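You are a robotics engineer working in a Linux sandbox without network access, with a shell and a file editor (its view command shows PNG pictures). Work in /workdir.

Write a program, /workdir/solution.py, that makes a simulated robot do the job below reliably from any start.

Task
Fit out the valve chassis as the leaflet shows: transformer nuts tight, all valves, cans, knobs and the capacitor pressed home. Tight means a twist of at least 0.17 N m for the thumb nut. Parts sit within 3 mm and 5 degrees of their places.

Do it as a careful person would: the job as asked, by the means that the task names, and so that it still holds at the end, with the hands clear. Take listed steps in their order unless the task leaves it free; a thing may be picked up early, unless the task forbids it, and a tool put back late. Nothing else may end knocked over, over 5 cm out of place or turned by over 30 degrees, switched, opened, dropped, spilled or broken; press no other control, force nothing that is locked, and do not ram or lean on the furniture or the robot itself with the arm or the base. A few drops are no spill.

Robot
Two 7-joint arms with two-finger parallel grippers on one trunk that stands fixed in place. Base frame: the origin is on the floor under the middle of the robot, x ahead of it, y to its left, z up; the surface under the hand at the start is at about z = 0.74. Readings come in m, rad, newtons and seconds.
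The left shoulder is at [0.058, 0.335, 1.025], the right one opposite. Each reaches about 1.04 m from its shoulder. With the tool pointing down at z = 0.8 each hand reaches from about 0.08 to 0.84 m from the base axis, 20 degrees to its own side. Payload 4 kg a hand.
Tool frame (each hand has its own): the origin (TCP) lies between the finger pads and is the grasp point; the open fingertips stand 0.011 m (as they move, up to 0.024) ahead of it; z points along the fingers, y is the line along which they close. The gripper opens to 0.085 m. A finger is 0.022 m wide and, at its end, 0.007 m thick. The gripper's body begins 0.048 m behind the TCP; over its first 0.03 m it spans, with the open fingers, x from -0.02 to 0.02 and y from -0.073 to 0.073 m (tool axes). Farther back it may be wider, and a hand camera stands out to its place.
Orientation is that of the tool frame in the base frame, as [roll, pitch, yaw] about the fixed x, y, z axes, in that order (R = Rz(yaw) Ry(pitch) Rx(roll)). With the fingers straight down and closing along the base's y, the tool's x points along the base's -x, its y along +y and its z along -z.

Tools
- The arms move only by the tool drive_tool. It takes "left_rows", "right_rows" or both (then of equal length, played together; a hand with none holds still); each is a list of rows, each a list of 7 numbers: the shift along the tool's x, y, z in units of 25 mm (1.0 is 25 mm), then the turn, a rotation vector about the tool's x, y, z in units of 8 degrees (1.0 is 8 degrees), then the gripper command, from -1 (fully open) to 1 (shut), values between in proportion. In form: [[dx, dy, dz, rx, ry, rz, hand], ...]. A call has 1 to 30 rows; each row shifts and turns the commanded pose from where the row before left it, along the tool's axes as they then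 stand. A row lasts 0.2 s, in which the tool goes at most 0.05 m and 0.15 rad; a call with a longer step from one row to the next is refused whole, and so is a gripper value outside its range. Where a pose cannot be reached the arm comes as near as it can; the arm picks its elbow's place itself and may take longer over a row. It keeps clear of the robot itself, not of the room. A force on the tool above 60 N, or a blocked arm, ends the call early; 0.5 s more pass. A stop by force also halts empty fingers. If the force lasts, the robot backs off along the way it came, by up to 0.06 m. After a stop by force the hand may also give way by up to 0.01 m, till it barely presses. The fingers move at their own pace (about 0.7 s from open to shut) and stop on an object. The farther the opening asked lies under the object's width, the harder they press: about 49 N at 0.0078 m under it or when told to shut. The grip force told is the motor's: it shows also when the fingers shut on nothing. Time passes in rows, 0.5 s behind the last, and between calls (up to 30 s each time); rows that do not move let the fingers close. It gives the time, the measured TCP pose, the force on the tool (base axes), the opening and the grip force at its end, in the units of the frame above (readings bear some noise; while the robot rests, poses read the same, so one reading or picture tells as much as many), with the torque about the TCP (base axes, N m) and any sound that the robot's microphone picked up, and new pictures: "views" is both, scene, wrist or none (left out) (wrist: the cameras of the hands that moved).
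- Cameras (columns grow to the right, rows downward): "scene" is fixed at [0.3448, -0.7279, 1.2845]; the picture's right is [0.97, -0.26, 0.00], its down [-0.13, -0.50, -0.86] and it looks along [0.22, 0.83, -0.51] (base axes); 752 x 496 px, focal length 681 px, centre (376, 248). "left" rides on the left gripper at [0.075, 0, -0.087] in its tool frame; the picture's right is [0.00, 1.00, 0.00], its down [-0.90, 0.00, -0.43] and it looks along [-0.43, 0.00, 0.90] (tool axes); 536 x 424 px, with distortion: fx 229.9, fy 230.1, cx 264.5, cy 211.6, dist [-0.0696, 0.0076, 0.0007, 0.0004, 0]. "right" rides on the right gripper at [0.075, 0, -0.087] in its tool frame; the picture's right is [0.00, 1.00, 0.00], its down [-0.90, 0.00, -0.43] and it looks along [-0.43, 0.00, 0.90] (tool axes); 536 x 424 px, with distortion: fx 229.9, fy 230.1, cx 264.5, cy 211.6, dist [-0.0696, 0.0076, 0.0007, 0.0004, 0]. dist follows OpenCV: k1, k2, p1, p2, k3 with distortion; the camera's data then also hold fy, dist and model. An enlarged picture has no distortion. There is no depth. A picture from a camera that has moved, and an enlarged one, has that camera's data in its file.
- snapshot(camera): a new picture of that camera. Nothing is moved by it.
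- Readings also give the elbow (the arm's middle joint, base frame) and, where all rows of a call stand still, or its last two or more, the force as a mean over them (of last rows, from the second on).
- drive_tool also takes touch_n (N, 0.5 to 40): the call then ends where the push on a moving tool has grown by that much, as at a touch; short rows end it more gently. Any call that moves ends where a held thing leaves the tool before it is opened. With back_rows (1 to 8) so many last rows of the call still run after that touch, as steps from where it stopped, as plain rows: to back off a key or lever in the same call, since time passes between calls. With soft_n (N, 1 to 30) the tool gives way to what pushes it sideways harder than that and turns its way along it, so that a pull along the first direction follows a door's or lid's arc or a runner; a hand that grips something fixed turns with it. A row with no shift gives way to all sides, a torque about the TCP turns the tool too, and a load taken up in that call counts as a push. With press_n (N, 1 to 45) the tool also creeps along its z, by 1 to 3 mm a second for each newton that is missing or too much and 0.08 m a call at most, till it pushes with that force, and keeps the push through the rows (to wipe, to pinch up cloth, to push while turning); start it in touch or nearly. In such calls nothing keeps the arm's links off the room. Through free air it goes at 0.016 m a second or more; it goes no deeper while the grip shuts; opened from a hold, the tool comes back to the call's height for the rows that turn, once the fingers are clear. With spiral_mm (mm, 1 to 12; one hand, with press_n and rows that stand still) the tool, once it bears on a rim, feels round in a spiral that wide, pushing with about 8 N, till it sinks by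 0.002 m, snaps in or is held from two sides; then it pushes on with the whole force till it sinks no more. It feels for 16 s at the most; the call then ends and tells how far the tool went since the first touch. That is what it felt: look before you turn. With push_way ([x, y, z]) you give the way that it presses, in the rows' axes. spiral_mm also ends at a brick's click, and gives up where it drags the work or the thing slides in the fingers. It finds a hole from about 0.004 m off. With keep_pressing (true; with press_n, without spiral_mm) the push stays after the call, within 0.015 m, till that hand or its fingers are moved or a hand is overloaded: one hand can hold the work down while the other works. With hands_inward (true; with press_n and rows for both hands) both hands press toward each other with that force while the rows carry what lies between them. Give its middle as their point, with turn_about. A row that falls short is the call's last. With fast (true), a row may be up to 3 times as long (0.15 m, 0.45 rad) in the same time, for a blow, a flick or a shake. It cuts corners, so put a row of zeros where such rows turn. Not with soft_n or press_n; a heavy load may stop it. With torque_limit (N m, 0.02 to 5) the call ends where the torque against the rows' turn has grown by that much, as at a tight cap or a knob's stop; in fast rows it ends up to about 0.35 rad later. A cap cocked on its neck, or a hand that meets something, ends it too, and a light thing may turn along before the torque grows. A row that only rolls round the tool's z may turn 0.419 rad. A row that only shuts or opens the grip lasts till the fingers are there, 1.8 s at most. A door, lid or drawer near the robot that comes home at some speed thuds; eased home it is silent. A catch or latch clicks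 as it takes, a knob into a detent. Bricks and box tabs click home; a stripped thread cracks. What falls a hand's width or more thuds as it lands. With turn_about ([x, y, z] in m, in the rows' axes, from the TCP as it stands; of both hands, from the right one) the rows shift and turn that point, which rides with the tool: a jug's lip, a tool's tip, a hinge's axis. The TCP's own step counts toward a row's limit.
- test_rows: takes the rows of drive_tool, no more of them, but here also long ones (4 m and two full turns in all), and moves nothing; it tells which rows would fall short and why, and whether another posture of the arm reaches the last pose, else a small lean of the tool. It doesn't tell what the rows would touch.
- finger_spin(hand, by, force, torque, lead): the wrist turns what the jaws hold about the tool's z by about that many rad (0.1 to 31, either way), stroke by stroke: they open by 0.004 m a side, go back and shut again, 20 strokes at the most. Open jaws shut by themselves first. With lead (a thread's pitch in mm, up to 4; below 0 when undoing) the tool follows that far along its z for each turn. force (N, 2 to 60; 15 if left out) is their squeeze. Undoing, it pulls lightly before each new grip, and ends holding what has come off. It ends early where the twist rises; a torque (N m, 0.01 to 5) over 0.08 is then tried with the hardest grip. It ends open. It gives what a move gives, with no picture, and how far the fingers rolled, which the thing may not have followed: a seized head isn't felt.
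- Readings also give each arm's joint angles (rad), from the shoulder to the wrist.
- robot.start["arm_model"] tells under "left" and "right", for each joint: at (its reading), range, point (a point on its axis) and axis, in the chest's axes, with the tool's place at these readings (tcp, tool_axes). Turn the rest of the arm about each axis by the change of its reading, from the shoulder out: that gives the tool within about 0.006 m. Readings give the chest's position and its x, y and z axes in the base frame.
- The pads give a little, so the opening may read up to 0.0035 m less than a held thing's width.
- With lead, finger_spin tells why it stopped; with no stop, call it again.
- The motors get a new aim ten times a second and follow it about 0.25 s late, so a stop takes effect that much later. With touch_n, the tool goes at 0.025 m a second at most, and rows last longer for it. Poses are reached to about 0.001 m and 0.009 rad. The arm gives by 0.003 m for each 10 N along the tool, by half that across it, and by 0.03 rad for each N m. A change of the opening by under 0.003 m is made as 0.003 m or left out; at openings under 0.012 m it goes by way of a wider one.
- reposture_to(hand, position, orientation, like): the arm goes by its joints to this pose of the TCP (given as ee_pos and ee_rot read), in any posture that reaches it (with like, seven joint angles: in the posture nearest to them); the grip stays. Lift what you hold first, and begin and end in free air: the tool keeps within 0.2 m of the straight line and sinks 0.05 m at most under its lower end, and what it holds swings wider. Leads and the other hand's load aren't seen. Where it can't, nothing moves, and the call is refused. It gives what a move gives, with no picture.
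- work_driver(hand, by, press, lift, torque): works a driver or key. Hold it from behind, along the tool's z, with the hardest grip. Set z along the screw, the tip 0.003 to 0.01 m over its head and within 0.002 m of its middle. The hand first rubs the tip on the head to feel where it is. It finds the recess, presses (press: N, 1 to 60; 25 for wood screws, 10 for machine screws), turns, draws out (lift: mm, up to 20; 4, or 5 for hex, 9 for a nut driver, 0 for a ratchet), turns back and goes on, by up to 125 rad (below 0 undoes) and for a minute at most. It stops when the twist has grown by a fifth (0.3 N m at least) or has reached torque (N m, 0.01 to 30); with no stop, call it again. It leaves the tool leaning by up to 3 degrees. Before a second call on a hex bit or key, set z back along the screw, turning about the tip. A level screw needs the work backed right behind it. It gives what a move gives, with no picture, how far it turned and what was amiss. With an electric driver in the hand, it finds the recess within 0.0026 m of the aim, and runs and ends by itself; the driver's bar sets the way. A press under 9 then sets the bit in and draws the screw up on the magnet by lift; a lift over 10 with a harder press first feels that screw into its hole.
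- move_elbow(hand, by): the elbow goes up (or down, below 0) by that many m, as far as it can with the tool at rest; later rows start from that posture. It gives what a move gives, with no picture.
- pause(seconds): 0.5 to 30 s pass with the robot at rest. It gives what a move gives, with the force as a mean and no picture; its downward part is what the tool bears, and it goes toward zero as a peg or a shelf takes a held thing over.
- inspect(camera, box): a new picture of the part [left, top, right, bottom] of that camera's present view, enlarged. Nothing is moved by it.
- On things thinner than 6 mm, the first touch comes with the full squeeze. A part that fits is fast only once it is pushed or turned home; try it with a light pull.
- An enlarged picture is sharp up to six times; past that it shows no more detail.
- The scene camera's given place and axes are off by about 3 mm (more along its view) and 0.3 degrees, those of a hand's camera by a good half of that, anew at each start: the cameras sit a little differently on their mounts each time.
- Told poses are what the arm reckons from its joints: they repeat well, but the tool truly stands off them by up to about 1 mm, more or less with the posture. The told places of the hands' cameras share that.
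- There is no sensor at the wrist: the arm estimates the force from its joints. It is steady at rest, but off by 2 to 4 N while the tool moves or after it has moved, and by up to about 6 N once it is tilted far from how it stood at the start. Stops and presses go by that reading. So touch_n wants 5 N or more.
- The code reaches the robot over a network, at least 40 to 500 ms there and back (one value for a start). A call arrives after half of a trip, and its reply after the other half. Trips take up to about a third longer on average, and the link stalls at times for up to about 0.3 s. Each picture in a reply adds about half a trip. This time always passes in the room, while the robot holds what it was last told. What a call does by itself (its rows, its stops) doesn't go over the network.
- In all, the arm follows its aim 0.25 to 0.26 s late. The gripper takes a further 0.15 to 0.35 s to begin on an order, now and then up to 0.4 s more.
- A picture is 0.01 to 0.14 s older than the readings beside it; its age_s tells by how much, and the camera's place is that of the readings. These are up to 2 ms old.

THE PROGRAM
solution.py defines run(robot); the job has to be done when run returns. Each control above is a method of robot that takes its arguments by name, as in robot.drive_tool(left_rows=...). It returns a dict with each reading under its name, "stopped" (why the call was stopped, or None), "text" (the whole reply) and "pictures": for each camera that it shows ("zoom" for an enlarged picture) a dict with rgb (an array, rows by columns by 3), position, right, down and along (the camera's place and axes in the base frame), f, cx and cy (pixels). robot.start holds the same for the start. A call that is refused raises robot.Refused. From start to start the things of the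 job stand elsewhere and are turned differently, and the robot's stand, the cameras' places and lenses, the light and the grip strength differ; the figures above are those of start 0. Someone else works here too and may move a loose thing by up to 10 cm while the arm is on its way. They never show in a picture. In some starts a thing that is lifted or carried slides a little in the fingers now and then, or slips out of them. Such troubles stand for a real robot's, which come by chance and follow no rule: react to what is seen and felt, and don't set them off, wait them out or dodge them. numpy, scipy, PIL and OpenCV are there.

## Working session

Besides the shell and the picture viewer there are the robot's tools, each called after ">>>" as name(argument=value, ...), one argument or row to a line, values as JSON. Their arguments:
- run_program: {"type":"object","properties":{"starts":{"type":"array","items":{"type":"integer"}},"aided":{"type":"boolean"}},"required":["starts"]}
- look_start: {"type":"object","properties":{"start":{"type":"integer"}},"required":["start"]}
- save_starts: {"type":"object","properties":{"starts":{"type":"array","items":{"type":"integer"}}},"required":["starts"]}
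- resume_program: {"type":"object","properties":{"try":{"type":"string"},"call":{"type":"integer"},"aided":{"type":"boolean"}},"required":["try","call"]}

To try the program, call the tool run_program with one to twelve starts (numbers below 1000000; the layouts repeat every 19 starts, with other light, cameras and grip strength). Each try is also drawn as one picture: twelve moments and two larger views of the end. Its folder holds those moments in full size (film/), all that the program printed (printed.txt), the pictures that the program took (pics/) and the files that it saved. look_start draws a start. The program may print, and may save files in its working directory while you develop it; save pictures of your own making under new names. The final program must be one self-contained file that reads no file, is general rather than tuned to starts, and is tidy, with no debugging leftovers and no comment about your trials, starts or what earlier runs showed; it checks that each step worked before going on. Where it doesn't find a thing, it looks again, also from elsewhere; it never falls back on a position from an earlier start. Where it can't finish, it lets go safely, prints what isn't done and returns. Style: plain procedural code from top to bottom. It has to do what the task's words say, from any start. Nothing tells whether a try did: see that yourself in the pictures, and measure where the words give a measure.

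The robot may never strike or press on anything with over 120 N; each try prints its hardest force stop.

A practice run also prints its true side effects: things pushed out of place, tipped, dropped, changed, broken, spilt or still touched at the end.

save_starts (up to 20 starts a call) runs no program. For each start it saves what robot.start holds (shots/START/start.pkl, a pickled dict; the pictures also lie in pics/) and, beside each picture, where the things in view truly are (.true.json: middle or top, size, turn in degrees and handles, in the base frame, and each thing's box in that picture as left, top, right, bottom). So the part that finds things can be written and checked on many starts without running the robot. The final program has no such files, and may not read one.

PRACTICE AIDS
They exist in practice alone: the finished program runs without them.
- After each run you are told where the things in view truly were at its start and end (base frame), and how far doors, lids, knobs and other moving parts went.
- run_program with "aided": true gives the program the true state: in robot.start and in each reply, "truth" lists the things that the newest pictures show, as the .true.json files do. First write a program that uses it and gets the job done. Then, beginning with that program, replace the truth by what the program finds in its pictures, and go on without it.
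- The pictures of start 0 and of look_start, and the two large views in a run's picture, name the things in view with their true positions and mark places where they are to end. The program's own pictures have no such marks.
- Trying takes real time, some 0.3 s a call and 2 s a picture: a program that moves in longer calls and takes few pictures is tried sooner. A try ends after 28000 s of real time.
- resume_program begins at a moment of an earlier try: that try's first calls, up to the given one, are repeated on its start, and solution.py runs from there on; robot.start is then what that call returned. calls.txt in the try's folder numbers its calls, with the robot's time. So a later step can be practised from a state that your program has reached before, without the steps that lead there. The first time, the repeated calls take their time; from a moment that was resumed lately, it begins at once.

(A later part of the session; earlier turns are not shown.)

View /workdir/tmp/m.png

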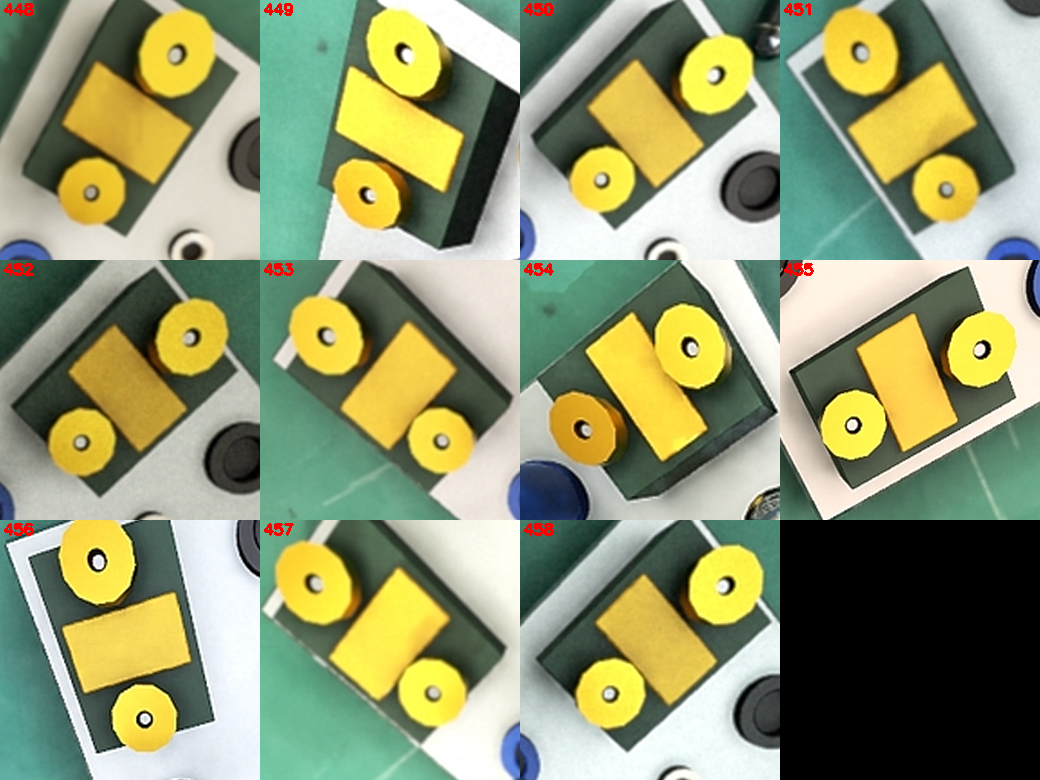

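View /workdir/tmp/end.png

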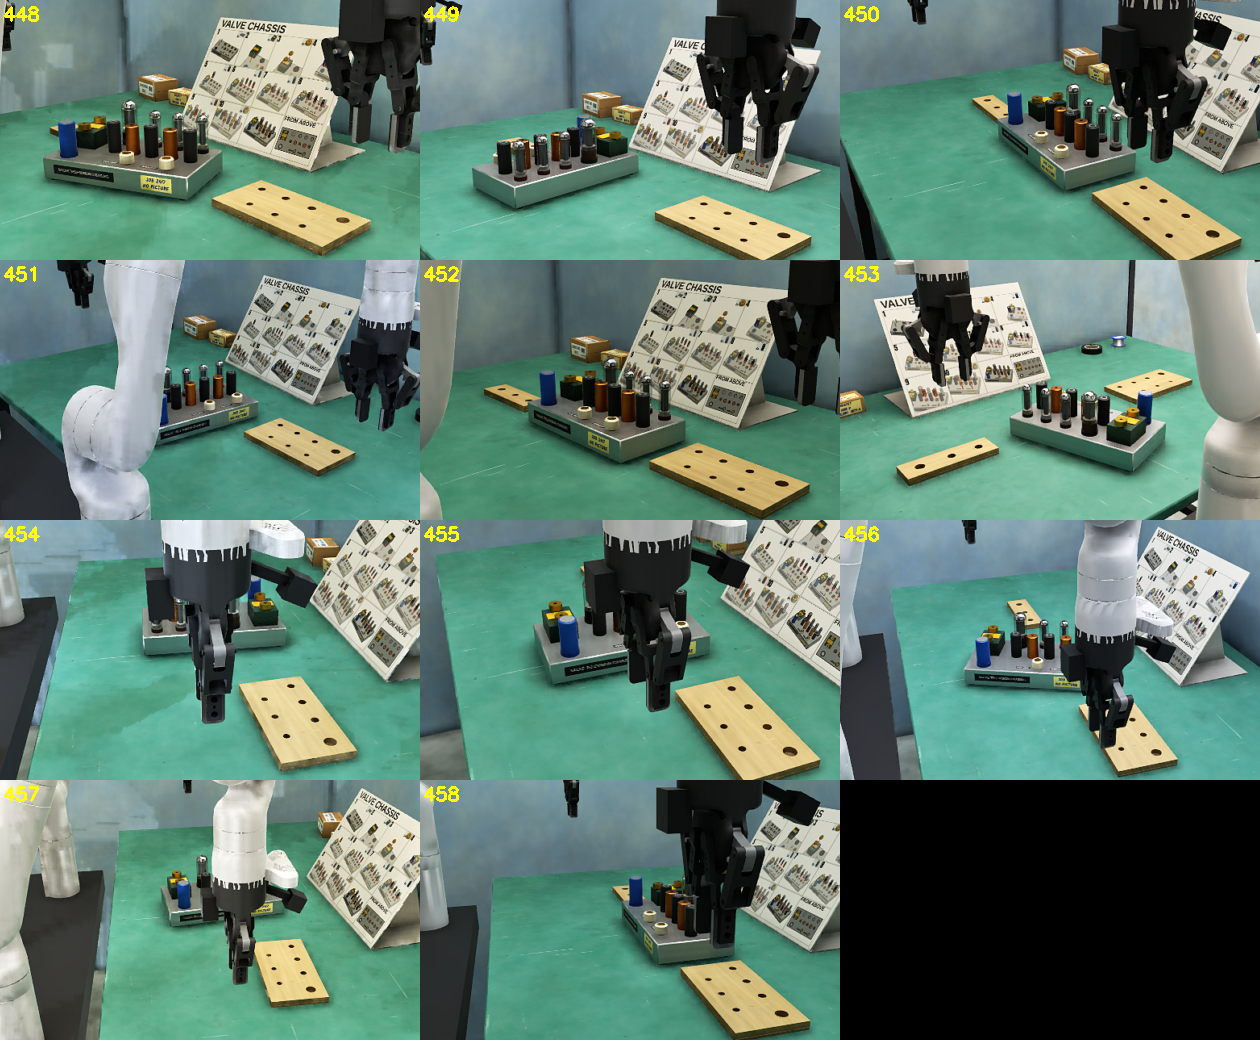

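```bash
cd /workdir && cmp solution.py tmp/solution_run053.py && python3 - <<'EOF'
import glob,numpy as np,cv2
L=[]
for s in (455,457):
    fs=sorted(glob.glob(f'runs/054_start{s}/pics/*_zoom.png'),key=lambda f:int(f.split('/')[-1].split('_')[0]))
    im=cv2.resize(cv2.imread(fs[-1]),(536,280)); cv2.putText(im,f'{s} last',(3,14),0,.5,(0,0,255),2); L.append(im)
cv2.imwrite('tmp/m.png',np.hstack(L))
EOF
grep -n '#\|"""' solution.py | sed -n '40,400p' | cut -c1-135 | grep -i "start\b\|run\b\|trial\|test\|debug\|earlier\|todo" ; grep -n "print(" solution.py
```

```text
1706:    """Set the nut on its stud and run it down."""
1716:    """Take a nut on its stud by its upper part, and turn it till it has run down the thread and is tight."""
1877:            print(f"Setback: {trouble}.")
1880:        print(f"Not done: {kind}.")
1885:        print(f"The hands are not clear: {trouble}.")
```

View /workdir/tmp/m.png

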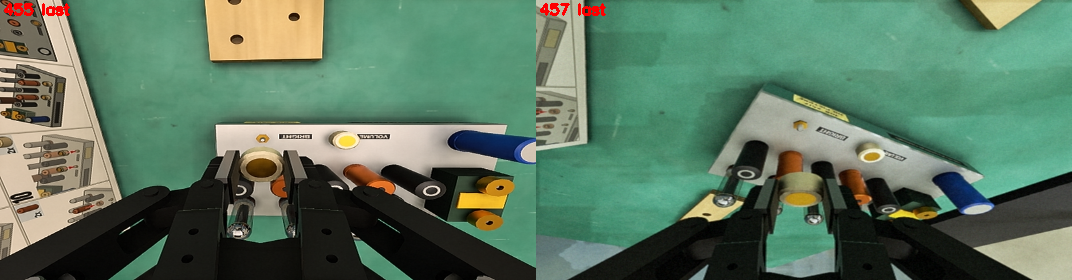

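>>> run_program(
  starts=[460,461,462,463,464,465,466,467,468,469,470,471],
)

```text
start 460: the program ran to its end; ended at 1211 s after 436 calls; force stops 0; side effects: none; picture: runs/055_start460/film.png
truly, at the start (base frame, m): valve chassis middle [0.432, 0.127, 0.785], turned -144.0 degrees; mains transformer middle [0.748, 0.517, 0.758], turned -109.0 degrees; small valve middle [0.727, 0.031, 0.749], turned 84.0 degrees; small valve middle [0.506, -0.24, 0.749], turned 171.0 degrees; small valve middle [0.756, -0.163, 0.749], turned 78.0 degrees; tall valve middle [0.68, -0.164, 0.751], turned -163.0 degrees; tall valve middle [0.699, -0.292, 0.751], turned 64.0 degrees; tall valve middle [0.765, -0.248, 0.751], turned 64.0 degrees; large valve middle [0.457, -0.141, 0.755], turned -2.0 degrees; copper coil can middle [0.733, 0.267, 0.753], turned 149.0 degrees; copper coil can middle [0.724, 0.358, 0.753], turned -118.0 degrees; smoothing capacitor middle [0.72, 0.149, 0.755], turned 12.0 degrees; screening can middle [0.669, -0.405, 0.753], turned 119.0 degrees; screening can middle [0.65, -0.007, 0.753], turned -135.0 degrees; screening can middle [0.753, -0.037, 0.753], turned 78.0 degrees; control knob middle [0.636, 0.538, 0.749], turned -100.0 degrees
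truly, at the end (base frame, m): valve chassis middle [0.432, 0.127, 0.785], turned -144.0 degrees; mains transformer middle [0.536, 0.169, 0.804], turned 36.0 degrees; small valve middle [0.334, 0.057, 0.813], turned -167.0 degrees; small valve middle [0.463, 0.152, 0.813], turned -179.0 degrees; small valve middle [0.399, 0.105, 0.813], turned -94.0 degrees; tall valve middle [0.366, 0.014, 0.824], turned -76.0 degrees; tall valve middle [0.447, 0.073, 0.824], turned -76.0 degrees; tall valve middle [0.406, 0.044, 0.824], turned -64.0 degrees; large valve middle [0.494, 0.107, 0.832], turned 164.0 degrees; copper coil can middle [0.366, 0.081, 0.816], turned 97.0 degrees; copper coil can middle [0.431, 0.128, 0.816], turned 158.0 degrees; smoothing capacitor middle [0.487, 0.234, 0.82], turned 156.0 degrees; screening can middle [0.399, 0.105, 0.816], turned -128.0 degrees; screening can middle [0.463, 0.152, 0.816], turned -113.0 degrees; screening can middle [0.334, 0.057, 0.816], turned 159.0 degrees; control knob middle [0.318, 0.114, 0.799], turned -104.0 degrees

start 461: the program ran to its end; ended at 1155 s after 422 calls; force stops 0; side effects: none; picture: runs/055_start461/film.png
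truly, at the start (base frame, m): valve chassis middle [0.499, 0.186, 0.785], turned 80.0 degrees; mains transformer middle [0.722, 0.63, 0.758], turned -38.0 degrees; small valve middle [0.57, -0.307, 0.749], turned 157.0 degrees; small valve middle [0.67, 0.072, 0.749], turned 130.0 degrees; small valve middle [0.652, 0.012, 0.749], turned 66.0 degrees; tall valve middle [0.492, -0.013, 0.751], turned -88.0 degrees; tall valve middle [0.726, 0.161, 0.751], turned 36.0 degrees; tall valve middle [0.831, -0.216, 0.751], turned 46.0 degrees; large valve middle [0.83, -0.292, 0.755], turned -40.0 degrees; copper coil can middle [0.645, 0.129, 0.753], turned 31.0 degrees; copper coil can middle [0.68, 0.461, 0.753], turned -177.0 degrees; smoothing capacitor middle [0.665, 0.539, 0.755], turned -23.0 degrees; screening can middle [0.353, -0.038, 0.753], turned -18.0 degrees; screening can middle [0.655, -0.369, 0.753], turned 81.0 degrees; screening can middle [0.767, -0.038, 0.753], turned 63.0 degrees; control knob middle [0.651, 0.222, 0.749], turned -141.0 degrees
truly, at the end (base frame, m): valve chassis middle [0.499, 0.186, 0.785], turned 79.0 degrees; mains transformer middle [0.453, 0.084, 0.804], turned 79.0 degrees; small valve middle [0.522, 0.303, 0.813], turned -67.0 degrees; small valve middle [0.493, 0.146, 0.813], turned 132.0 degrees; small valve middle [0.508, 0.225, 0.813], turned -79.0 degrees; tall valve middle [0.451, 0.215, 0.824], turned -123.0 degrees; tall valve middle [0.47, 0.313, 0.824], turned 177.0 degrees; tall valve middle [0.46, 0.264, 0.824], turned -77.0 degrees; large valve middle [0.44, 0.158, 0.832], turned -162.0 degrees; copper coil can middle [0.501, 0.185, 0.816], turned 149.0 degrees; copper coil can middle [0.515, 0.264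, 0.816], turned 140.0 degrees; smoothing capacitor middle [0.532, 0.07, 0.82], turned 124.0 degrees; screening can middle [0.508, 0.225, 0.816], turned -101.0 degrees; screening can middle [0.493, 0.146, 0.816], turned -115.0 degrees; screening can middle [0.523, 0.303, 0.816], turned -113.0 degrees; control knob middle [0.558, 0.195, 0.799], turned -142.0 degrees

start 462: the program ran to its end; ended at 1246 s after 457 calls; force stops 0; side effects: none; picture: runs/055_start462/film.png
truly, at the start (base frame, m): valve chassis middle [0.519, 0.024, 0.785], turned -3.0 degrees; mains transformer middle [0.846, 0.338, 0.758], turned 90.0 degrees; small valve middle [0.659, -0.169, 0.749], turned 101.0 degrees; small valve middle [0.477, -0.116, 0.749], turned -175.0 degrees; small valve middle [0.495, -0.217, 0.749], turned -42.0 degrees; tall valve middle [0.593, -0.461, 0.751], turned 32.0 degrees; tall valve middle [0.699, -0.427, 0.751], turned -139.0 degrees; tall valve middle [0.495, -0.27, 0.751], turned 145.0 degrees; large valve middle [0.769, -0.176, 0.755], turned 27.0 degrees; copper coil can middle [0.514, 0.315, 0.753], turned 88.0 degrees; copper coil can middle [0.485, 0.185, 0.753], turned 57.0 degrees; smoothing capacitor middle [0.371, 0.236, 0.755], turned -135.0 degrees; screening can middle [0.831, -0.334, 0.753], turned -48.0 degrees; screening can middle [0.717, -0.306, 0.753], turned 161.0 degrees; screening can middle [0.738, -0.08, 0.753], turned 157.0 degrees; control knob middle [0.769, 0.009, 0.749], turned -29.0 degrees
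truly, at the end (base frame, m): valve chassis middle [0.518, 0.023, 0.785], turned -3.0 degrees; mains transformer middle [0.412, 0.055, 0.804], turned 177.0 degrees; small valve middle [0.478, 0.023, 0.813], turned -132.0 degrees; small valve middle [0.558, 0.019, 0.813], turned 171.0 degrees; small valve middle [0.638, 0.015, 0.813], turned -117.0 degrees; tall valve middle [0.541, 0.074, 0.824], turned -100.0 degrees; tall valve middle [0.591, 0.072, 0.824], turned -100.0 degrees; tall valve middle [0.641, 0.069, 0.824], turned -77.0 degrees; large valve middle [0.483, 0.077, 0.832], turned -93.0 degrees; copper coil can middle [0.598, 0.017, 0.816], turned 57.0 degrees; copper coil can middle [0.518, 0.021, 0.816], turned 107.0 degrees; smoothing capacitor middle [0.408, -0.025, 0.82], turned -138.0 degrees; screening can middle [0.638, 0.015, 0.816], turned -136.0 degrees; screening can middle [0.478, 0.023, 0.816], turned -152.0 degrees; screening can middle [0.558, 0.019, 0.816], turned -153.0 degrees; control knob middle [0.615, -0.039, 0.799], turned -92.0 degrees
Setback: something is in the way of the fingers.

start 463: the program ran to its end; ended at 1241 s after 439 calls; force stops 0; side effects: none; picture: runs/055_start463/film.png
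truly, at the start (base frame, m): valve chassis middle [0.514, 0.19, 0.785], turned -3.0 degrees; mains transformer middle [0.745, 0.612, 0.758], turned -2.0 degrees; small valve middle [0.555, 0.061, 0.749], turned 50.0 degrees; small valve middle [0.486, -0.133, 0.749], turned 118.0 degrees; small valve middle [0.699, -0.213, 0.749], turned -18.0 degrees; tall valve middle [0.739, -0.041, 0.751], turned 79.0 degrees; tall valve middle [0.551, -0.32, 0.751], turned -23.0 degrees; tall valve middle [0.501, -0.066, 0.751], turned 60.0 degrees; large valve middle [0.853, -0.223, 0.755], turned -138.0 degrees; copper coil can middle [0.483, 0.349, 0.753], turned -15.0 degrees; copper coil can middle [0.707, 0.238, 0.753], turned -106.0 degrees; smoothing capacitor middle [0.673, 0.524, 0.755], turned -35.0 degrees; screening can middle [0.616, 0.039, 0.753], turned 71.0 degrees; screening can middle [0.825, -0.126, 0.753], turned 41.0 degrees; screening can middle [0.618, -0.346, 0.753], turned -49.0 degrees; control knob middle [0.737, 0.35, 0.749], turned -79.0 degrees
truly, at the end (base frame, m): valve chassis middle [0.514, 0.19, 0.785], turned -3.0 degrees; mains transformer middle [0.408, 0.22, 0.804], turned -3.0 degrees; small valve middle [0.474, 0.19, 0.813], turned -130.0 degrees; small valve middle [0.554, 0.186, 0.813], turned -86.0 degrees; small valve middle [0.634, 0.182, 0.813], turned -115.0 degrees; tall valve middle [0.636, 0.236, 0.824], turned -59.0 degrees; tall valve middle [0.536, 0.241, 0.824], turned -86.0 degrees; tall valve middle [0.587, 0.238, 0.824], turned -85.0 degrees; large valve middle [0.478, 0.243, 0.832], turned -97.0 degrees; copper coil can middle [0.514, 0.188, 0.816], turned 117.0 degrees; copper coil can middle [0.594, 0.184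, 0.816], turned -123.0 degrees; smoothing capacitor middle [0.403, 0.14, 0.82], turned 149.0 degrees; screening can middle [0.554, 0.186, 0.816], turned -168.0 degrees; screening can middle [0.634, 0.182, 0.816], turned -138.0 degrees; screening can middle [0.474, 0.19, 0.816], turned -153.0 degrees; control knob middle [0.611, 0.128, 0.799], turned -71.0 degrees

start 464: the program ran to its end; ended at 1478 s after 552 calls; force stops 0; side effects: none; picture: runs/055_start464/film.png
truly, at the start (base frame, m): valve chassis middle [0.59, 0.0, 0.785], turned -90.0 degrees; mains transformer middle [0.708, 0.21, 0.758], turned -154.0 degrees; small valve middle [0.725, -0.153, 0.749], turned -34.0 degrees; small valve middle [0.751, -0.298, 0.749], turned -12.0 degrees; small valve middle [0.711, -0.328, 0.749], turned -38.0 degrees; tall valve middle [0.747, -0.429, 0.751], turned 155.0 degrees; tall valve middle [0.762, -0.04, 0.751], turned 8.0 degrees; tall valve middle [0.8, -0.269, 0.751], turned 161.0 degrees; large valve middle [0.373, -0.309, 0.755], turned -26.0 degrees; copper coil can middle [0.521, 0.204, 0.753], turned -29.0 degrees; copper coil can middle [0.517, 0.45, 0.753], turned 175.0 degrees; smoothing capacitor middle [0.716, 0.32, 0.755], turned -10.0 degrees; screening can middle [0.737, 0.051, 0.753], turned 93.0 degrees; screening can middle [0.747, -0.1, 0.753], turned -77.0 degrees; screening can middle [0.751, -0.353, 0.753], turned 10.0 degrees; control knob middle [0.752, 0.381, 0.749], turned -47.0 degrees
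truly, at the end (base frame, m): valve chassis middle [0.59, 0.0, 0.785], turned -90.0 degrees; mains transformer middle [0.616, 0.107, 0.804], turned -90.0 degrees; small valve middle [0.588, 0.04, 0.813], turned -97.0 degrees; small valve middle [0.588, -0.04, 0.813], turned -97.0 degrees; small valve middle [0.588, -0.12, 0.813], turned 128.0 degrees; tall valve middle [0.642, -0.02, 0.824], turned -111.0 degrees; tall valve middle [0.642, -0.07, 0.824], turned 114.0 degrees; tall valve middle [0.642, -0.12, 0.824], turned -139.0 degrees; large valve middle [0.641, 0.038, 0.832], turned -107.0 degrees; copper coil can middle [0.588, -0.08, 0.816], turned 136.0 degrees; copper coil can middle [0.588, 0.0, 0.816], turned 164.0 degrees; smoothing capacitor middle [0.535, 0.107, 0.82], turned 111.0 degrees; screening can middle [0.588, -0.12, 0.816], turned 105.0 degrees; screening can middle [0.588, -0.04, 0.816], turned -107.0 degrees; screening can middle [0.588, 0.04, 0.816], turned -120.0 degrees; control knob middle [0.533, -0.02, 0.799], turned -23.0 degrees
Setback: the capacitor slipped out of the fingers.
Setback: the knob slipped out of the fingers.
Setback: the knob had to be tipped over.

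start 465: the program ran to its end; ended at 1274 s after 412 calls; force stops 0; side effects: none; picture: runs/055_start465/film.png
truly, at the start (base frame, m): valve chassis middle [0.558, 0.105, 0.785], turned -99.0 degrees; mains transformer middle [0.759, 0.478, 0.758], turned -23.0 degrees; small valve middle [0.719, -0.045, 0.749], turned 99.0 degrees; small valve middle [0.77, -0.335, 0.749], turned 61.0 degrees; small valve middle [0.499, -0.239, 0.749], turned -87.0 degrees; tall valve middle [0.838, -0.3, 0.751], turned 7.0 degrees; tall valve middle [0.733, 0.067, 0.751], turned -18.0 degrees; tall valve middle [0.753, -0.142, 0.751], turned -79.0 degrees; large valve middle [0.494, -0.295, 0.755], turned 88.0 degrees; copper coil can middle [0.728, 0.231, 0.753], turned 75.0 degrees; copper coil can middle [0.491, 0.442, 0.753], turned 16.0 degrees; smoothing capacitor middle [0.668, 0.369, 0.755], turned -65.0 degrees; screening can middle [0.689, -0.105, 0.753], turned 64.0 degrees; screening can middle [0.786, -0.198, 0.753], turned 167.0 degrees; screening can middle [0.785, -0.275, 0.753], turned -10.0 degrees; control knob middle [0.585, 0.558, 0.749], turned 104.0 degrees
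truly, at the end (base frame, m): valve chassis middle [0.558, 0.105, 0.785], turned -99.0 degrees; mains transformer middle [0.599, 0.208, 0.804], turned 82.0 degrees; small valve middle [0.538, -0.013, 0.813], turned -94.0 degrees; small valve middle [0.55, 0.066, 0.813], turned -79.0 degrees; small valve middle [0.562, 0.145, 0.813], turned -91.0 degrees; tall valve middle [0.591, -0.021, 0.824], turned -110.0 degrees; tall valve middle [0.599, 0.028, 0.824], turned 161.0 degrees; tall valve middle [0.606, 0.078, 0.824], turned -120.0 degrees; large valve middle [0.615, 0.135, 0.832], turned -137.0 degrees; copper coil can middle [0.556, 0.105, 0.816], turned 157.0 degrees; copper coil can middle [0.544, 0.026, 0.816], turned 142.0 degrees; smoothing capacitor middle [0.521, 0.219, 0.82], turned 141.0 degrees; screening can middle [0.538, -0.013, 0.816], turned -129.0 degrees; screening can middle [0.562, 0.145, 0.816], turned -114.0 degrees; screening can middle [0.55, 0.066, 0.816], turned -102.0 degrees; control knob middle [0.499, 0.094, 0.799], turned 91.0 degrees

start 466: the program ran to its end; ended at 1317 s after 467 calls; force stops 0; side effects: none; picture: runs/055_start466/film.png
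truly, at the start (base frame, m): valve chassis middle [0.467, 0.119, 0.785], turned 49.0 degrees; mains transformer middle [0.67, 0.511, 0.758], turned 90.0 degrees; small valve middle [0.706, -0.346, 0.749], turned 91.0 degrees; small valve middle [0.709, -0.003, 0.749], turned 63.0 degrees; small valve middle [0.758, -0.303, 0.749], turned 65.0 degrees; tall valve middle [0.748, -0.185, 0.751], turned -133.0 degrees; tall valve middle [0.487, -0.267, 0.751], turned -146.0 degrees; tall valve middle [0.633, -0.373, 0.751], turned -163.0 degrees; large valve middle [0.842, -0.218, 0.755], turned 134.0 degrees; copper coil can middle [0.862, 0.419, 0.753], turned -27.0 degrees; copper coil can middle [0.689, 0.306, 0.753], turned 123.0 degrees; smoothing capacitor middle [0.478, 0.542, 0.755], turned 42.0 degrees; screening can middle [0.731, 0.153, 0.753], turned -75.0 degrees; screening can middle [0.471, -0.102, 0.753], turned 93.0 degrees; screening can middle [0.704, -0.249, 0.769], turned -97.0 degrees; control knob middle [0.716, 0.413, 0.749], turned -75.0 degrees
truly, at the end (base frame, m): valve chassis middle [0.467, 0.119, 0.785], turned 49.0 degrees; mains transformer middle [0.377, 0.055, 0.804], turned 49.0 degrees; small valve middle [0.546, 0.208, 0.813], turned -68.0 degrees; small valve middle [0.494, 0.148, 0.813], turned -94.0 degrees; tall valve middle [0.473, 0.206, 0.824], turned -64.0 degrees; tall valve middle [0.506, 0.244, 0.824], turned -64.0 degrees; tall valve middle [0.441, 0.169, 0.824], turned -64.0 degrees; large valve middle [0.403, 0.125, 0.832], turned -94.0 degrees; copper coil can middle [0.52, 0.179, 0.816], turned 75.0 degrees; copper coil can middle [0.468, 0.118, 0.816], turned 124.0 degrees; smoothing capacitor middle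 [0.437, 0.002, 0.82], turned 123.0 degrees; screening can middle [0.547, 0.209, 0.816], turned 168.0 degrees; screening can middle [0.494, 0.148, 0.816], turned -116.0 degrees; screening can middle [0.442, 0.088, 0.816], turned -17.0 degrees; control knob middle [0.523, 0.097, 0.799], turned -91.0 degrees; control knob middle [0.575, 0.158, 0.799], turned 119.0 degrees
Setback: the jaws did not close on a small valve.

start 467: the program ran to its end; ended at 1185 s after 409 calls; force stops 0; side effects: none; picture: runs/055_start467/film.png
truly, at the start (base frame, m): valve chassis middle [0.528, 0.115, 0.785], turned -65.0 degrees; mains transformer middle [0.756, 0.463, 0.758], turned 178.0 degrees; small valve middle [0.688, -0.177, 0.749], turned 79.0 degrees; small valve middle [0.753, -0.198, 0.749], turned -91.0 degrees; small valve middle [0.482, -0.288, 0.749], turned 132.0 degrees; tall valve middle [0.744, -0.28, 0.751], turned 74.0 degrees; tall valve middle [0.738, -0.114, 0.751], turned 176.0 degrees; tall valve middle [0.729, -0.327, 0.751], turned 133.0 degrees; large valve middle [0.506, -0.384, 0.755], turned 120.0 degrees; copper coil can middle [0.795, 0.365, 0.753], turned -121.0 degrees; copper coil can middle [0.674, 0.521, 0.753], turned 72.0 degrees; smoothing capacitor middle [0.516, 0.571, 0.755], turned 88.0 degrees; screening can middle [0.828, -0.164, 0.753], turned -132.0 degrees; screening can middle [0.73, 0.029, 0.753], turned 168.0 degrees; screening can middle [0.741, -0.38, 0.753], turned 135.0 degrees; control knob middle [0.715, 0.143, 0.749], turned -50.0 degrees
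truly, at the end (base frame, m): valve chassis middle [0.528, 0.114, 0.785], turned -65.0 degrees; mains transformer middle [0.506, 0.223, 0.804], turned -65.0 degrees; small valve middle [0.509, 0.15, 0.813], turned -87.0 degrees; small valve middle [0.578, 0.005, 0.813], turned -87.0 degrees; small valve middle [0.544, 0.078, 0.813], turned -72.0 degrees; tall valve middle [0.584, 0.119, 0.824], turned -131.0 degrees; tall valve middle [0.627, 0.029, 0.824], turned -115.0 degrees; tall valve middle [0.605, 0.074, 0.824], turned -88.0 degrees; large valve middle [0.559, 0.171, 0.832], turned -87.0 degrees; copper coil can middle [0.561, 0.041, 0.816], turned -172.0 degrees; copper coil can middle [0.527, 0.114, 0.816], turned 56.0 degrees; smoothing capacitor middle [0.433, 0.189, 0.82], turned 145.0 degrees; screening can middle [0.544, 0.077, 0.816], turned -95.0 degrees; screening can middle [0.578, 0.005, 0.816], turned 130.0 degrees; screening can middle [0.509, 0.15, 0.816], turned -110.0 degrees; control knob middle [0.52, 0.0, 0.799], turned -45.0 degrees

start 468: the program ran to its end; ended at 1448 s after 521 calls; force stops 0; side effects: none; picture: runs/055_start468/film.png
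truly, at the start (base frame, m): valve chassis middle [0.572, 0.131, 0.785], turned -177.0 degrees; mains transformer middle [0.788, 0.356, 0.758], turned 110.0 degrees; small valve middle [0.736, -0.289, 0.749], turned 76.0 degrees; small valve middle [0.554, -0.338, 0.749], turned 111.0 degrees; small valve middle [0.639, -0.394, 0.749], turned 68.0 degrees; tall valve middle [0.748, -0.158, 0.751], turned 88.0 degrees; tall valve middle [0.524, -0.056, 0.751], turned -135.0 degrees; tall valve middle [0.757, -0.231, 0.751], turned -101.0 degrees; large valve middle [0.735, -0.071, 0.755], turned 133.0 degrees; copper coil can middle [0.852, 0.515, 0.753], turned 22.0 degrees; copper coil can middle [0.883, 0.42, 0.753], turned 122.0 degrees; smoothing capacitor middle [0.469, 0.473, 0.755], turned -167.0 degrees; screening can middle [0.492, -0.156, 0.753], turned 68.0 degrees; screening can middle [0.797, -0.412, 0.753], turned 60.0 degrees; screening can middle [0.84, -0.277, 0.753], turned -81.0 degrees; control knob middle [0.696, 0.461, 0.749], turned 106.0 degrees
truly, at the end (base frame, m): valve chassis middle [0.572, 0.131, 0.785], turned -177.0 degrees; mains transformer middle [0.681, 0.11, 0.804], turned 3.0 degrees; small valve middle [0.611, 0.135, 0.813], turned -125.0 degrees; small valve middle [0.531, 0.131, 0.813], turned -95.0 degrees; small valve middle [0.452, 0.127, 0.813], turned -97.0 degrees; tall valve middle [0.454, 0.073, 0.824], turned -83.0 degrees; tall valve middle [0.554, 0.078, 0.824], turned -94.0 degrees; tall valve middle [0.504, 0.076, 0.824], turned -94.0 degrees; large valve middle [0.612, 0.082, 0.832], turned -105.0 degrees; copper coil can middle [0.572, 0.133, 0.816], turned 137.0 degrees; copper coil can middle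 [0.492, 0.129, 0.816], turned 69.0 degrees; smoothing capacitor middle [0.676, 0.191, 0.82], turned 144.0 degrees; screening can middle [0.612, 0.135, 0.816], turned -147.0 degrees; screening can middle [0.532, 0.131, 0.816], turned -57.0 degrees; screening can middle [0.452, 0.127, 0.816], turned -125.0 degrees; control knob middle [0.549, 0.187, 0.799], turned 38.0 degrees
Setback: the jaws did not close on a screening can.
Setback: an arm did not get where it should.

start 469: the program ran to its end; ended at 1310 s after 434 calls; force stops 0; side effects: none; picture: runs/055_start469/film.png
truly, at the start (base frame, m): valve chassis middle [0.59, 0.0, 0.785], turned -90.0 degrees; mains transformer middle [0.702, 0.471, 0.758], turned 108.0 degrees; small valve middle [0.746, -0.099, 0.749], turned -145.0 degrees; small valve middle [0.791, -0.381, 0.749], turned 85.0 degrees; small valve middle [0.478, -0.273, 0.749], turned 108.0 degrees; tall valve middle [0.718, 0.091, 0.751], turned 120.0 degrees; tall valve middle [0.685, -0.44, 0.751], turned -149.0 degrees; tall valve middle [0.479, -0.187, 0.751], turned -125.0 degrees; large valve middle [0.391, -0.234, 0.755], turned 167.0 degrees; copper coil can middle [0.684, 0.254, 0.753], turned 39.0 degrees; copper coil can middle [0.499, 0.415, 0.753], turned 89.0 degrees; smoothing capacitor middle [0.372, 0.369, 0.755], turned 60.0 degrees; screening can middle [0.724, -0.201, 0.753], turned -35.0 degrees; screening can middle [0.717, -0.386, 0.753], turned -8.0 degrees; screening can middle [0.869, -0.382, 0.753], turned 9.0 degrees; control knob middle [0.405, 0.255, 0.749], turned 97.0 degrees
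truly, at the end (base frame, m): valve chassis middle [0.59, 0.0, 0.785], turned -90.0 degrees; mains transformer middle [0.616, 0.108, 0.804], turned 91.0 degrees; small valve middle [0.588, -0.04, 0.813], turned -98.0 degrees; small valve middle [0.588, -0.12, 0.813], turned 128.0 degrees; small valve middle [0.588, 0.04, 0.813], turned -97.0 degrees; tall valve middle [0.642, -0.07, 0.824], turned 150.0 degrees; tall valve middle [0.642, -0.12, 0.824], turned -113.0 degrees; tall valve middle [0.642, -0.02, 0.824], turned 157.0 degrees; large valve middle [0.642, 0.038, 0.832], turned -98.0 degrees; copper coil can middle [0.588, 0.0, 0.816], turned 164.0 degrees; copper coil can middle [0.588, -0.08, 0.816], turned 150.0 degrees; smoothing capacitor middle [0.536, 0.108, 0.82], turned 135.0 degrees; screening can middle [0.588, -0.04, 0.816], turned -120.0 degrees; screening can middle [0.588, 0.04, 0.816], turned -120.0 degrees; screening can middle [0.588, -0.12, 0.816], turned 114.0 degrees; control knob middle [0.533, -0.02, 0.799], turned 58.0 degrees

start 470: the program ran to its end; ended at 1178 s after 432 calls; force stops 0; side effects: none; picture: runs/055_start470/film.png
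truly, at the start (base frame, m): valve chassis middle [0.498, 0.107, 0.785], turned -6.0 degrees; mains transformer middle [0.477, 0.299, 0.758], turned -29.0 degrees; small valve middle [0.489, -0.059, 0.749], turned 159.0 degrees; small valve middle [0.607, -0.333, 0.749], turned 100.0 degrees; small valve middle [0.585, -0.022, 0.749], turned 64.0 degrees; tall valve middle [0.804, -0.168, 0.751], turned 87.0 degrees; tall valve middle [0.694, -0.323, 0.751], turned -87.0 degrees; tall valve middle [0.755, -0.209, 0.751], turned 13.0 degrees; large valve middle [0.798, -0.078, 0.755], turned 98.0 degrees; copper coil can middle [0.48, 0.533, 0.753], turned -143.0 degrees; copper coil can middle [0.743, 0.118, 0.753], turned 145.0 degrees; smoothing capacitor middle [0.473, 0.631, 0.755], turned 36.0 degrees; screening can middle [0.404, -0.071, 0.753], turned 169.0 degrees; screening can middle [0.699, -0.123, 0.769], turned -98.0 degrees; screening can middle [0.747, -0.004, 0.753], turned -48.0 degrees; control knob middle [0.691, 0.565, 0.749], turned 99.0 degrees
truly, at the end (base frame, m): valve chassis middle [0.498, 0.107, 0.785], turned -6.0 degrees; mains transformer middle [0.393, 0.144, 0.804], turned 174.0 degrees; small valve middle [0.538, 0.101, 0.813], turned -89.0 degrees; small valve middle [0.458, 0.109, 0.813], turned -133.0 degrees; small valve middle [0.617, 0.093, 0.813], turned -120.0 degrees; tall valve middle [0.623, 0.147, 0.824], turned -88.0 degrees; tall valve middle [0.523, 0.157, 0.824], turned -89.0 degrees; tall valve middle [0.573, 0.152, 0.824], turned -88.0 degrees; large valve middle [0.466, 0.163, 0.832], turned -88.0 degrees; copper coil can middle [0.498, 0.105, 0.816], turned 113.0 degrees; copper coil can middle [0.578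, 0.097, 0.816], turned 65.0 degrees; smoothing capacitor middle [0.385, 0.065, 0.82], turned 145.0 degrees; screening can middle [0.538, 0.101, 0.816], turned 144.0 degrees; screening can middle [0.458, 0.109, 0.816], turned -36.0 degrees; screening can middle [0.617, 0.093, 0.816], turned -138.0 degrees; control knob middle [0.592, 0.04, 0.799], turned 104.0 degrees

start 471: the program ran to its end; ended at 1262 s after 452 calls; force stops 0; side effects: none; picture: runs/055_start471/film.png
truly, at the start (base frame, m): valve chassis middle [0.593, 0.096, 0.785], turned -90.0 degrees; mains transformer middle [0.719, 0.457, 0.758], turned -85.0 degrees; small valve middle [0.497, -0.141, 0.749], turned 179.0 degrees; small valve middle [0.638, -0.397, 0.749], turned -157.0 degrees; small valve middle [0.675, -0.144, 0.749], turned 168.0 degrees; tall valve middle [0.513, -0.261, 0.751], turned 175.0 degrees; tall valve middle [0.733, -0.103, 0.751], turned -63.0 degrees; tall valve middle [0.705, -0.372, 0.751], turned -47.0 degrees; large valve middle [0.342, -0.091, 0.755], turned -170.0 degrees; copper coil can middle [0.464, 0.505, 0.753], turned 133.0 degrees; copper coil can middle [0.485, 0.3, 0.753], turned -4.0 degrees; smoothing capacitor middle [0.655, 0.328, 0.755], turned 117.0 degrees; screening can middle [0.914, -0.147, 0.753], turned 131.0 degrees; screening can middle [0.812, -0.152, 0.769], turned -114.0 degrees; screening can middle [0.778, -0.225, 0.753], turned 87.0 degrees; control knob middle [0.74, 0.229, 0.749], turned 18.0 degrees
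truly, at the end (base frame, m): valve chassis middle [0.593, 0.096, 0.785], turned -90.0 degrees; mains transformer middle [0.62, 0.204, 0.804], turned -90.0 degrees; small valve middle [0.591, 0.056, 0.813], turned -98.0 degrees; small valve middle [0.591, -0.024, 0.813], turned -98.0 degrees; tall valve middle [0.645, -0.024, 0.824], turned 146.0 degrees; tall valve middle [0.645, 0.026, 0.824], turned -112.0 degrees; tall valve middle [0.644, 0.076, 0.824], turned -113.0 degrees; large valve middle [0.644, 0.134, 0.832], turned -83.0 degrees; copper coil can middle [0.591, 0.016, 0.816], turned 150.0 degrees; copper coil can middle [0.591, 0.096, 0.816], turned 147.0 degrees; smoothing capacitor middle [0.539, 0.204, 0.82], turned 135.0 degrees; screening can middle [0.591, -0.024, 0.816], turned -120.0 degrees; screening can middle [0.591, 0.136, 0.816], turned -79.0 degrees; screening can middle [0.591, 0.056, 0.816], turned -132.0 degrees; control knob middle [0.536, -0.004, 0.799], turned -22.0 degrees; control knob middle [0.536, 0.076, 0.799], turned 147.0 degrees
```

```bash
cd /workdir && python3 tmp/endcheck.py 055 '{"460":[0.536,0.169],"461":[0.453,0.084],"462":[0.412,0.055],"463":[0.408,0.22],"464":[0.616,0.107],"465":[0.599,0.208],"466":[0.377,0.055],"467":[0.506,0.223],"468":[0.681,0.11],"469":[0.616,0.108],"470":[0.393,0.144],"471":[0.62,0.204]}' && python3 - <<'EOF'
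import glob,numpy as np,cv2
L=[]
for s in range(460,472):
    fs=sorted(glob.glob(f'runs/055_start{s}/pics/*_zoom.png'),key=lambda f:int(f.split('/')[-1].split('_')[0]))
    im=cv2.resize(cv2.imread(fs[-1]),(420,220)); cv2.putText(im,f'{s} last',(3,14),0,.5,(0,0,255),2); L.append(im)
cv2.imwrite('tmp/last.png',np.vstack([np.hstack(L[i:i+3]) for i in range(0,12,3)]))
EOF
cat runs/05[345]_*/printed.txt | sort | uniq -c; cmp solution.py tmp/solution_run053.py && echo same
```

```text
462 none
      1 Not done: capacitor.
      2 Not done: coil can.
      2 Not done: knob.
      1 Not done: large valve.
      3 Not done: screening can.
      3 Not done: small valve.
      3 Not done: tall valve.
      1 Setback: an arm did not get where it should.
     12 Setback: no loose capacitor is to be seen.
      1 Setback: something is in the way of the fingers.
      1 Setback: the capacitor slipped out of the fingers.
      1 Setback: the jaws did not close on a capacitor.
      1 Setback: the jaws did not close on a coil can.
      5 Setback: the jaws did not close on a nut.
      2 Setback: the jaws did not close on a screening can.
      1 Setback: the jaws did not close on a small valve.
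      1 Setback: the jaws did not close on a transformer.
      1 Setback: the knob had to be tipped over.
      1 Setback: the knob slipped out of the fingers.
      3 Setback: the nut had to be tipped over.
      4 Setback: the nut slipped out of the fingers.
      1 Setback: the small valve is no longer where it was.
      1 Setback: the transformer slipped out of the fingers.
same
```

View /workdir/tmp/m.png

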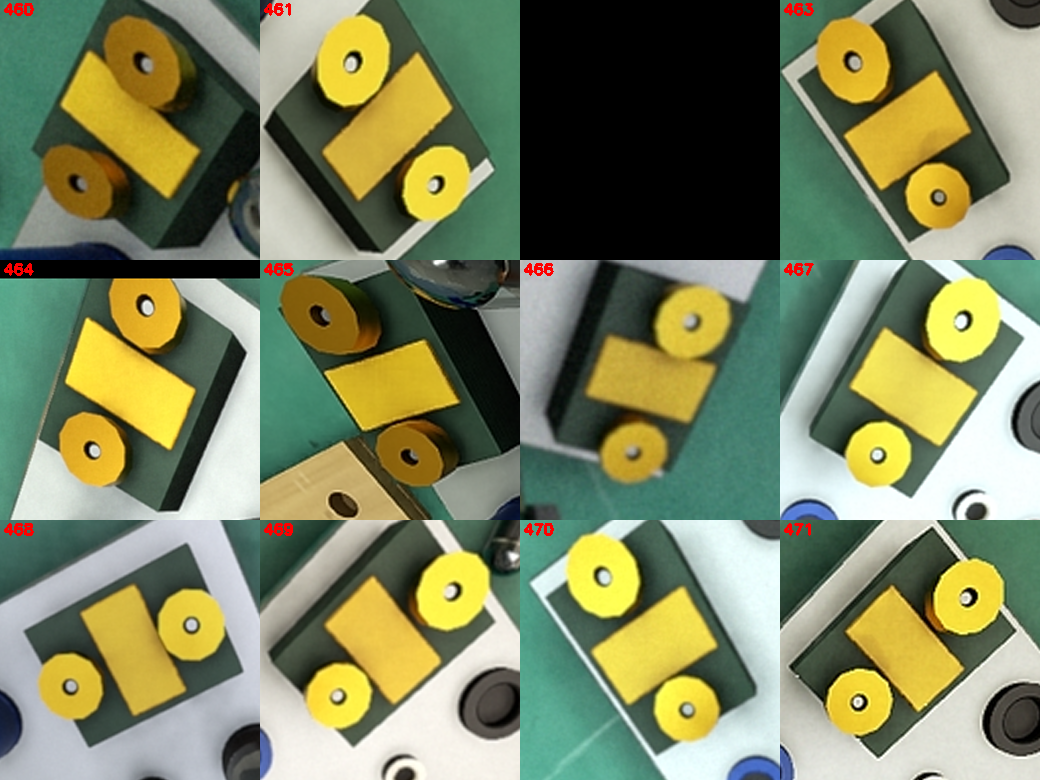

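View /workdir/tmp/end.png

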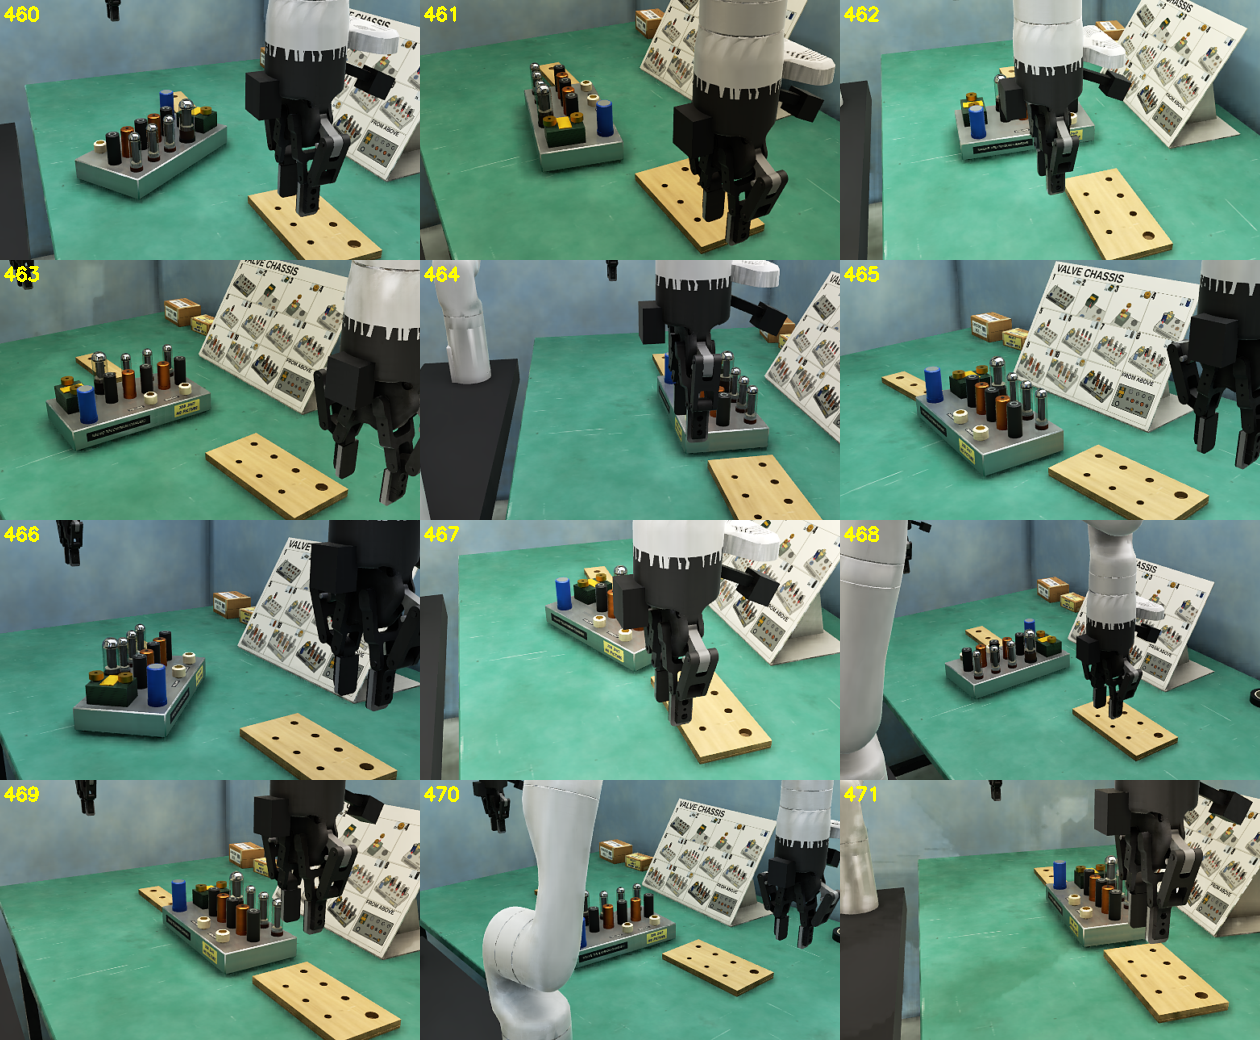

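View /workdir/tmp/last.png

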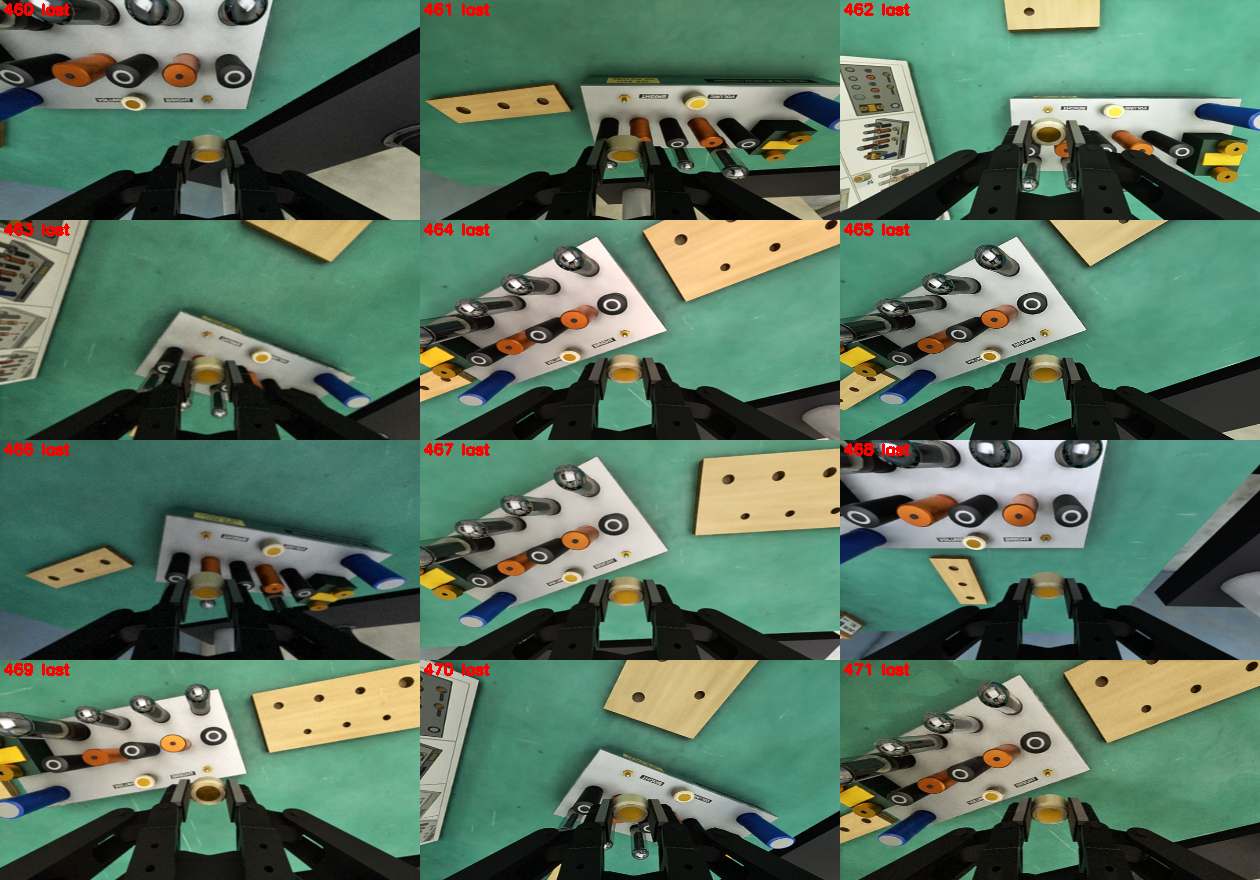

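```bash
cd /workdir && python3 - <<'EOF'
import glob,numpy as np,cv2
L=[]
for s,box in ((464,(270,150,480,290)),(468,(170,140,380,280))):
    o=cv2.imread(sorted(glob.glob(f'runs/055_start{s}/film/11_*.png'))[0])
    a=cv2.resize(o[box[1]:box[3],box[0]:box[2]],(600,400),interpolation=cv2.INTER_CUBIC)
    f=cv2.imread(f'runs/055_start{s}/film.png')[600:,640:]
    L.append(np.hstack([a,cv2.resize(f,(640,400))]))
cv2.imwrite('tmp/m.png',np.vstack(L))
EOF
for s in 464 468; do tail -11 runs/055_start$s/calls.txt | awk '{printf "%s:%s:%s  ", $1,$2,$4} END{print ""}'; done
```

```text
542:1459.6:drive_tool  543:1462.9:drive_tool  544:1463.1:inspect  545:1464.3:drive_tool  546:1465.6:drive_tool  547:1467.5:drive_tool  548:1469.3:drive_tool  549:1470.7:drive_tool  550:1472.4:drive_tool  551:1474.5:drive_tool  552:1478.1:drive_tool  
499:1427.2:drive_tool  500:1432.5:drive_tool  501:1432.8:inspect  502:1434.0:drive_tool  503:1435.2:drive_tool  504:1437.0:drive_tool  505:1438.8:drive_tool  506:1440.2:drive_tool  507:1442.0:drive_tool  508:1444.0:drive_tool  509:1447.5:drive_tool  
```

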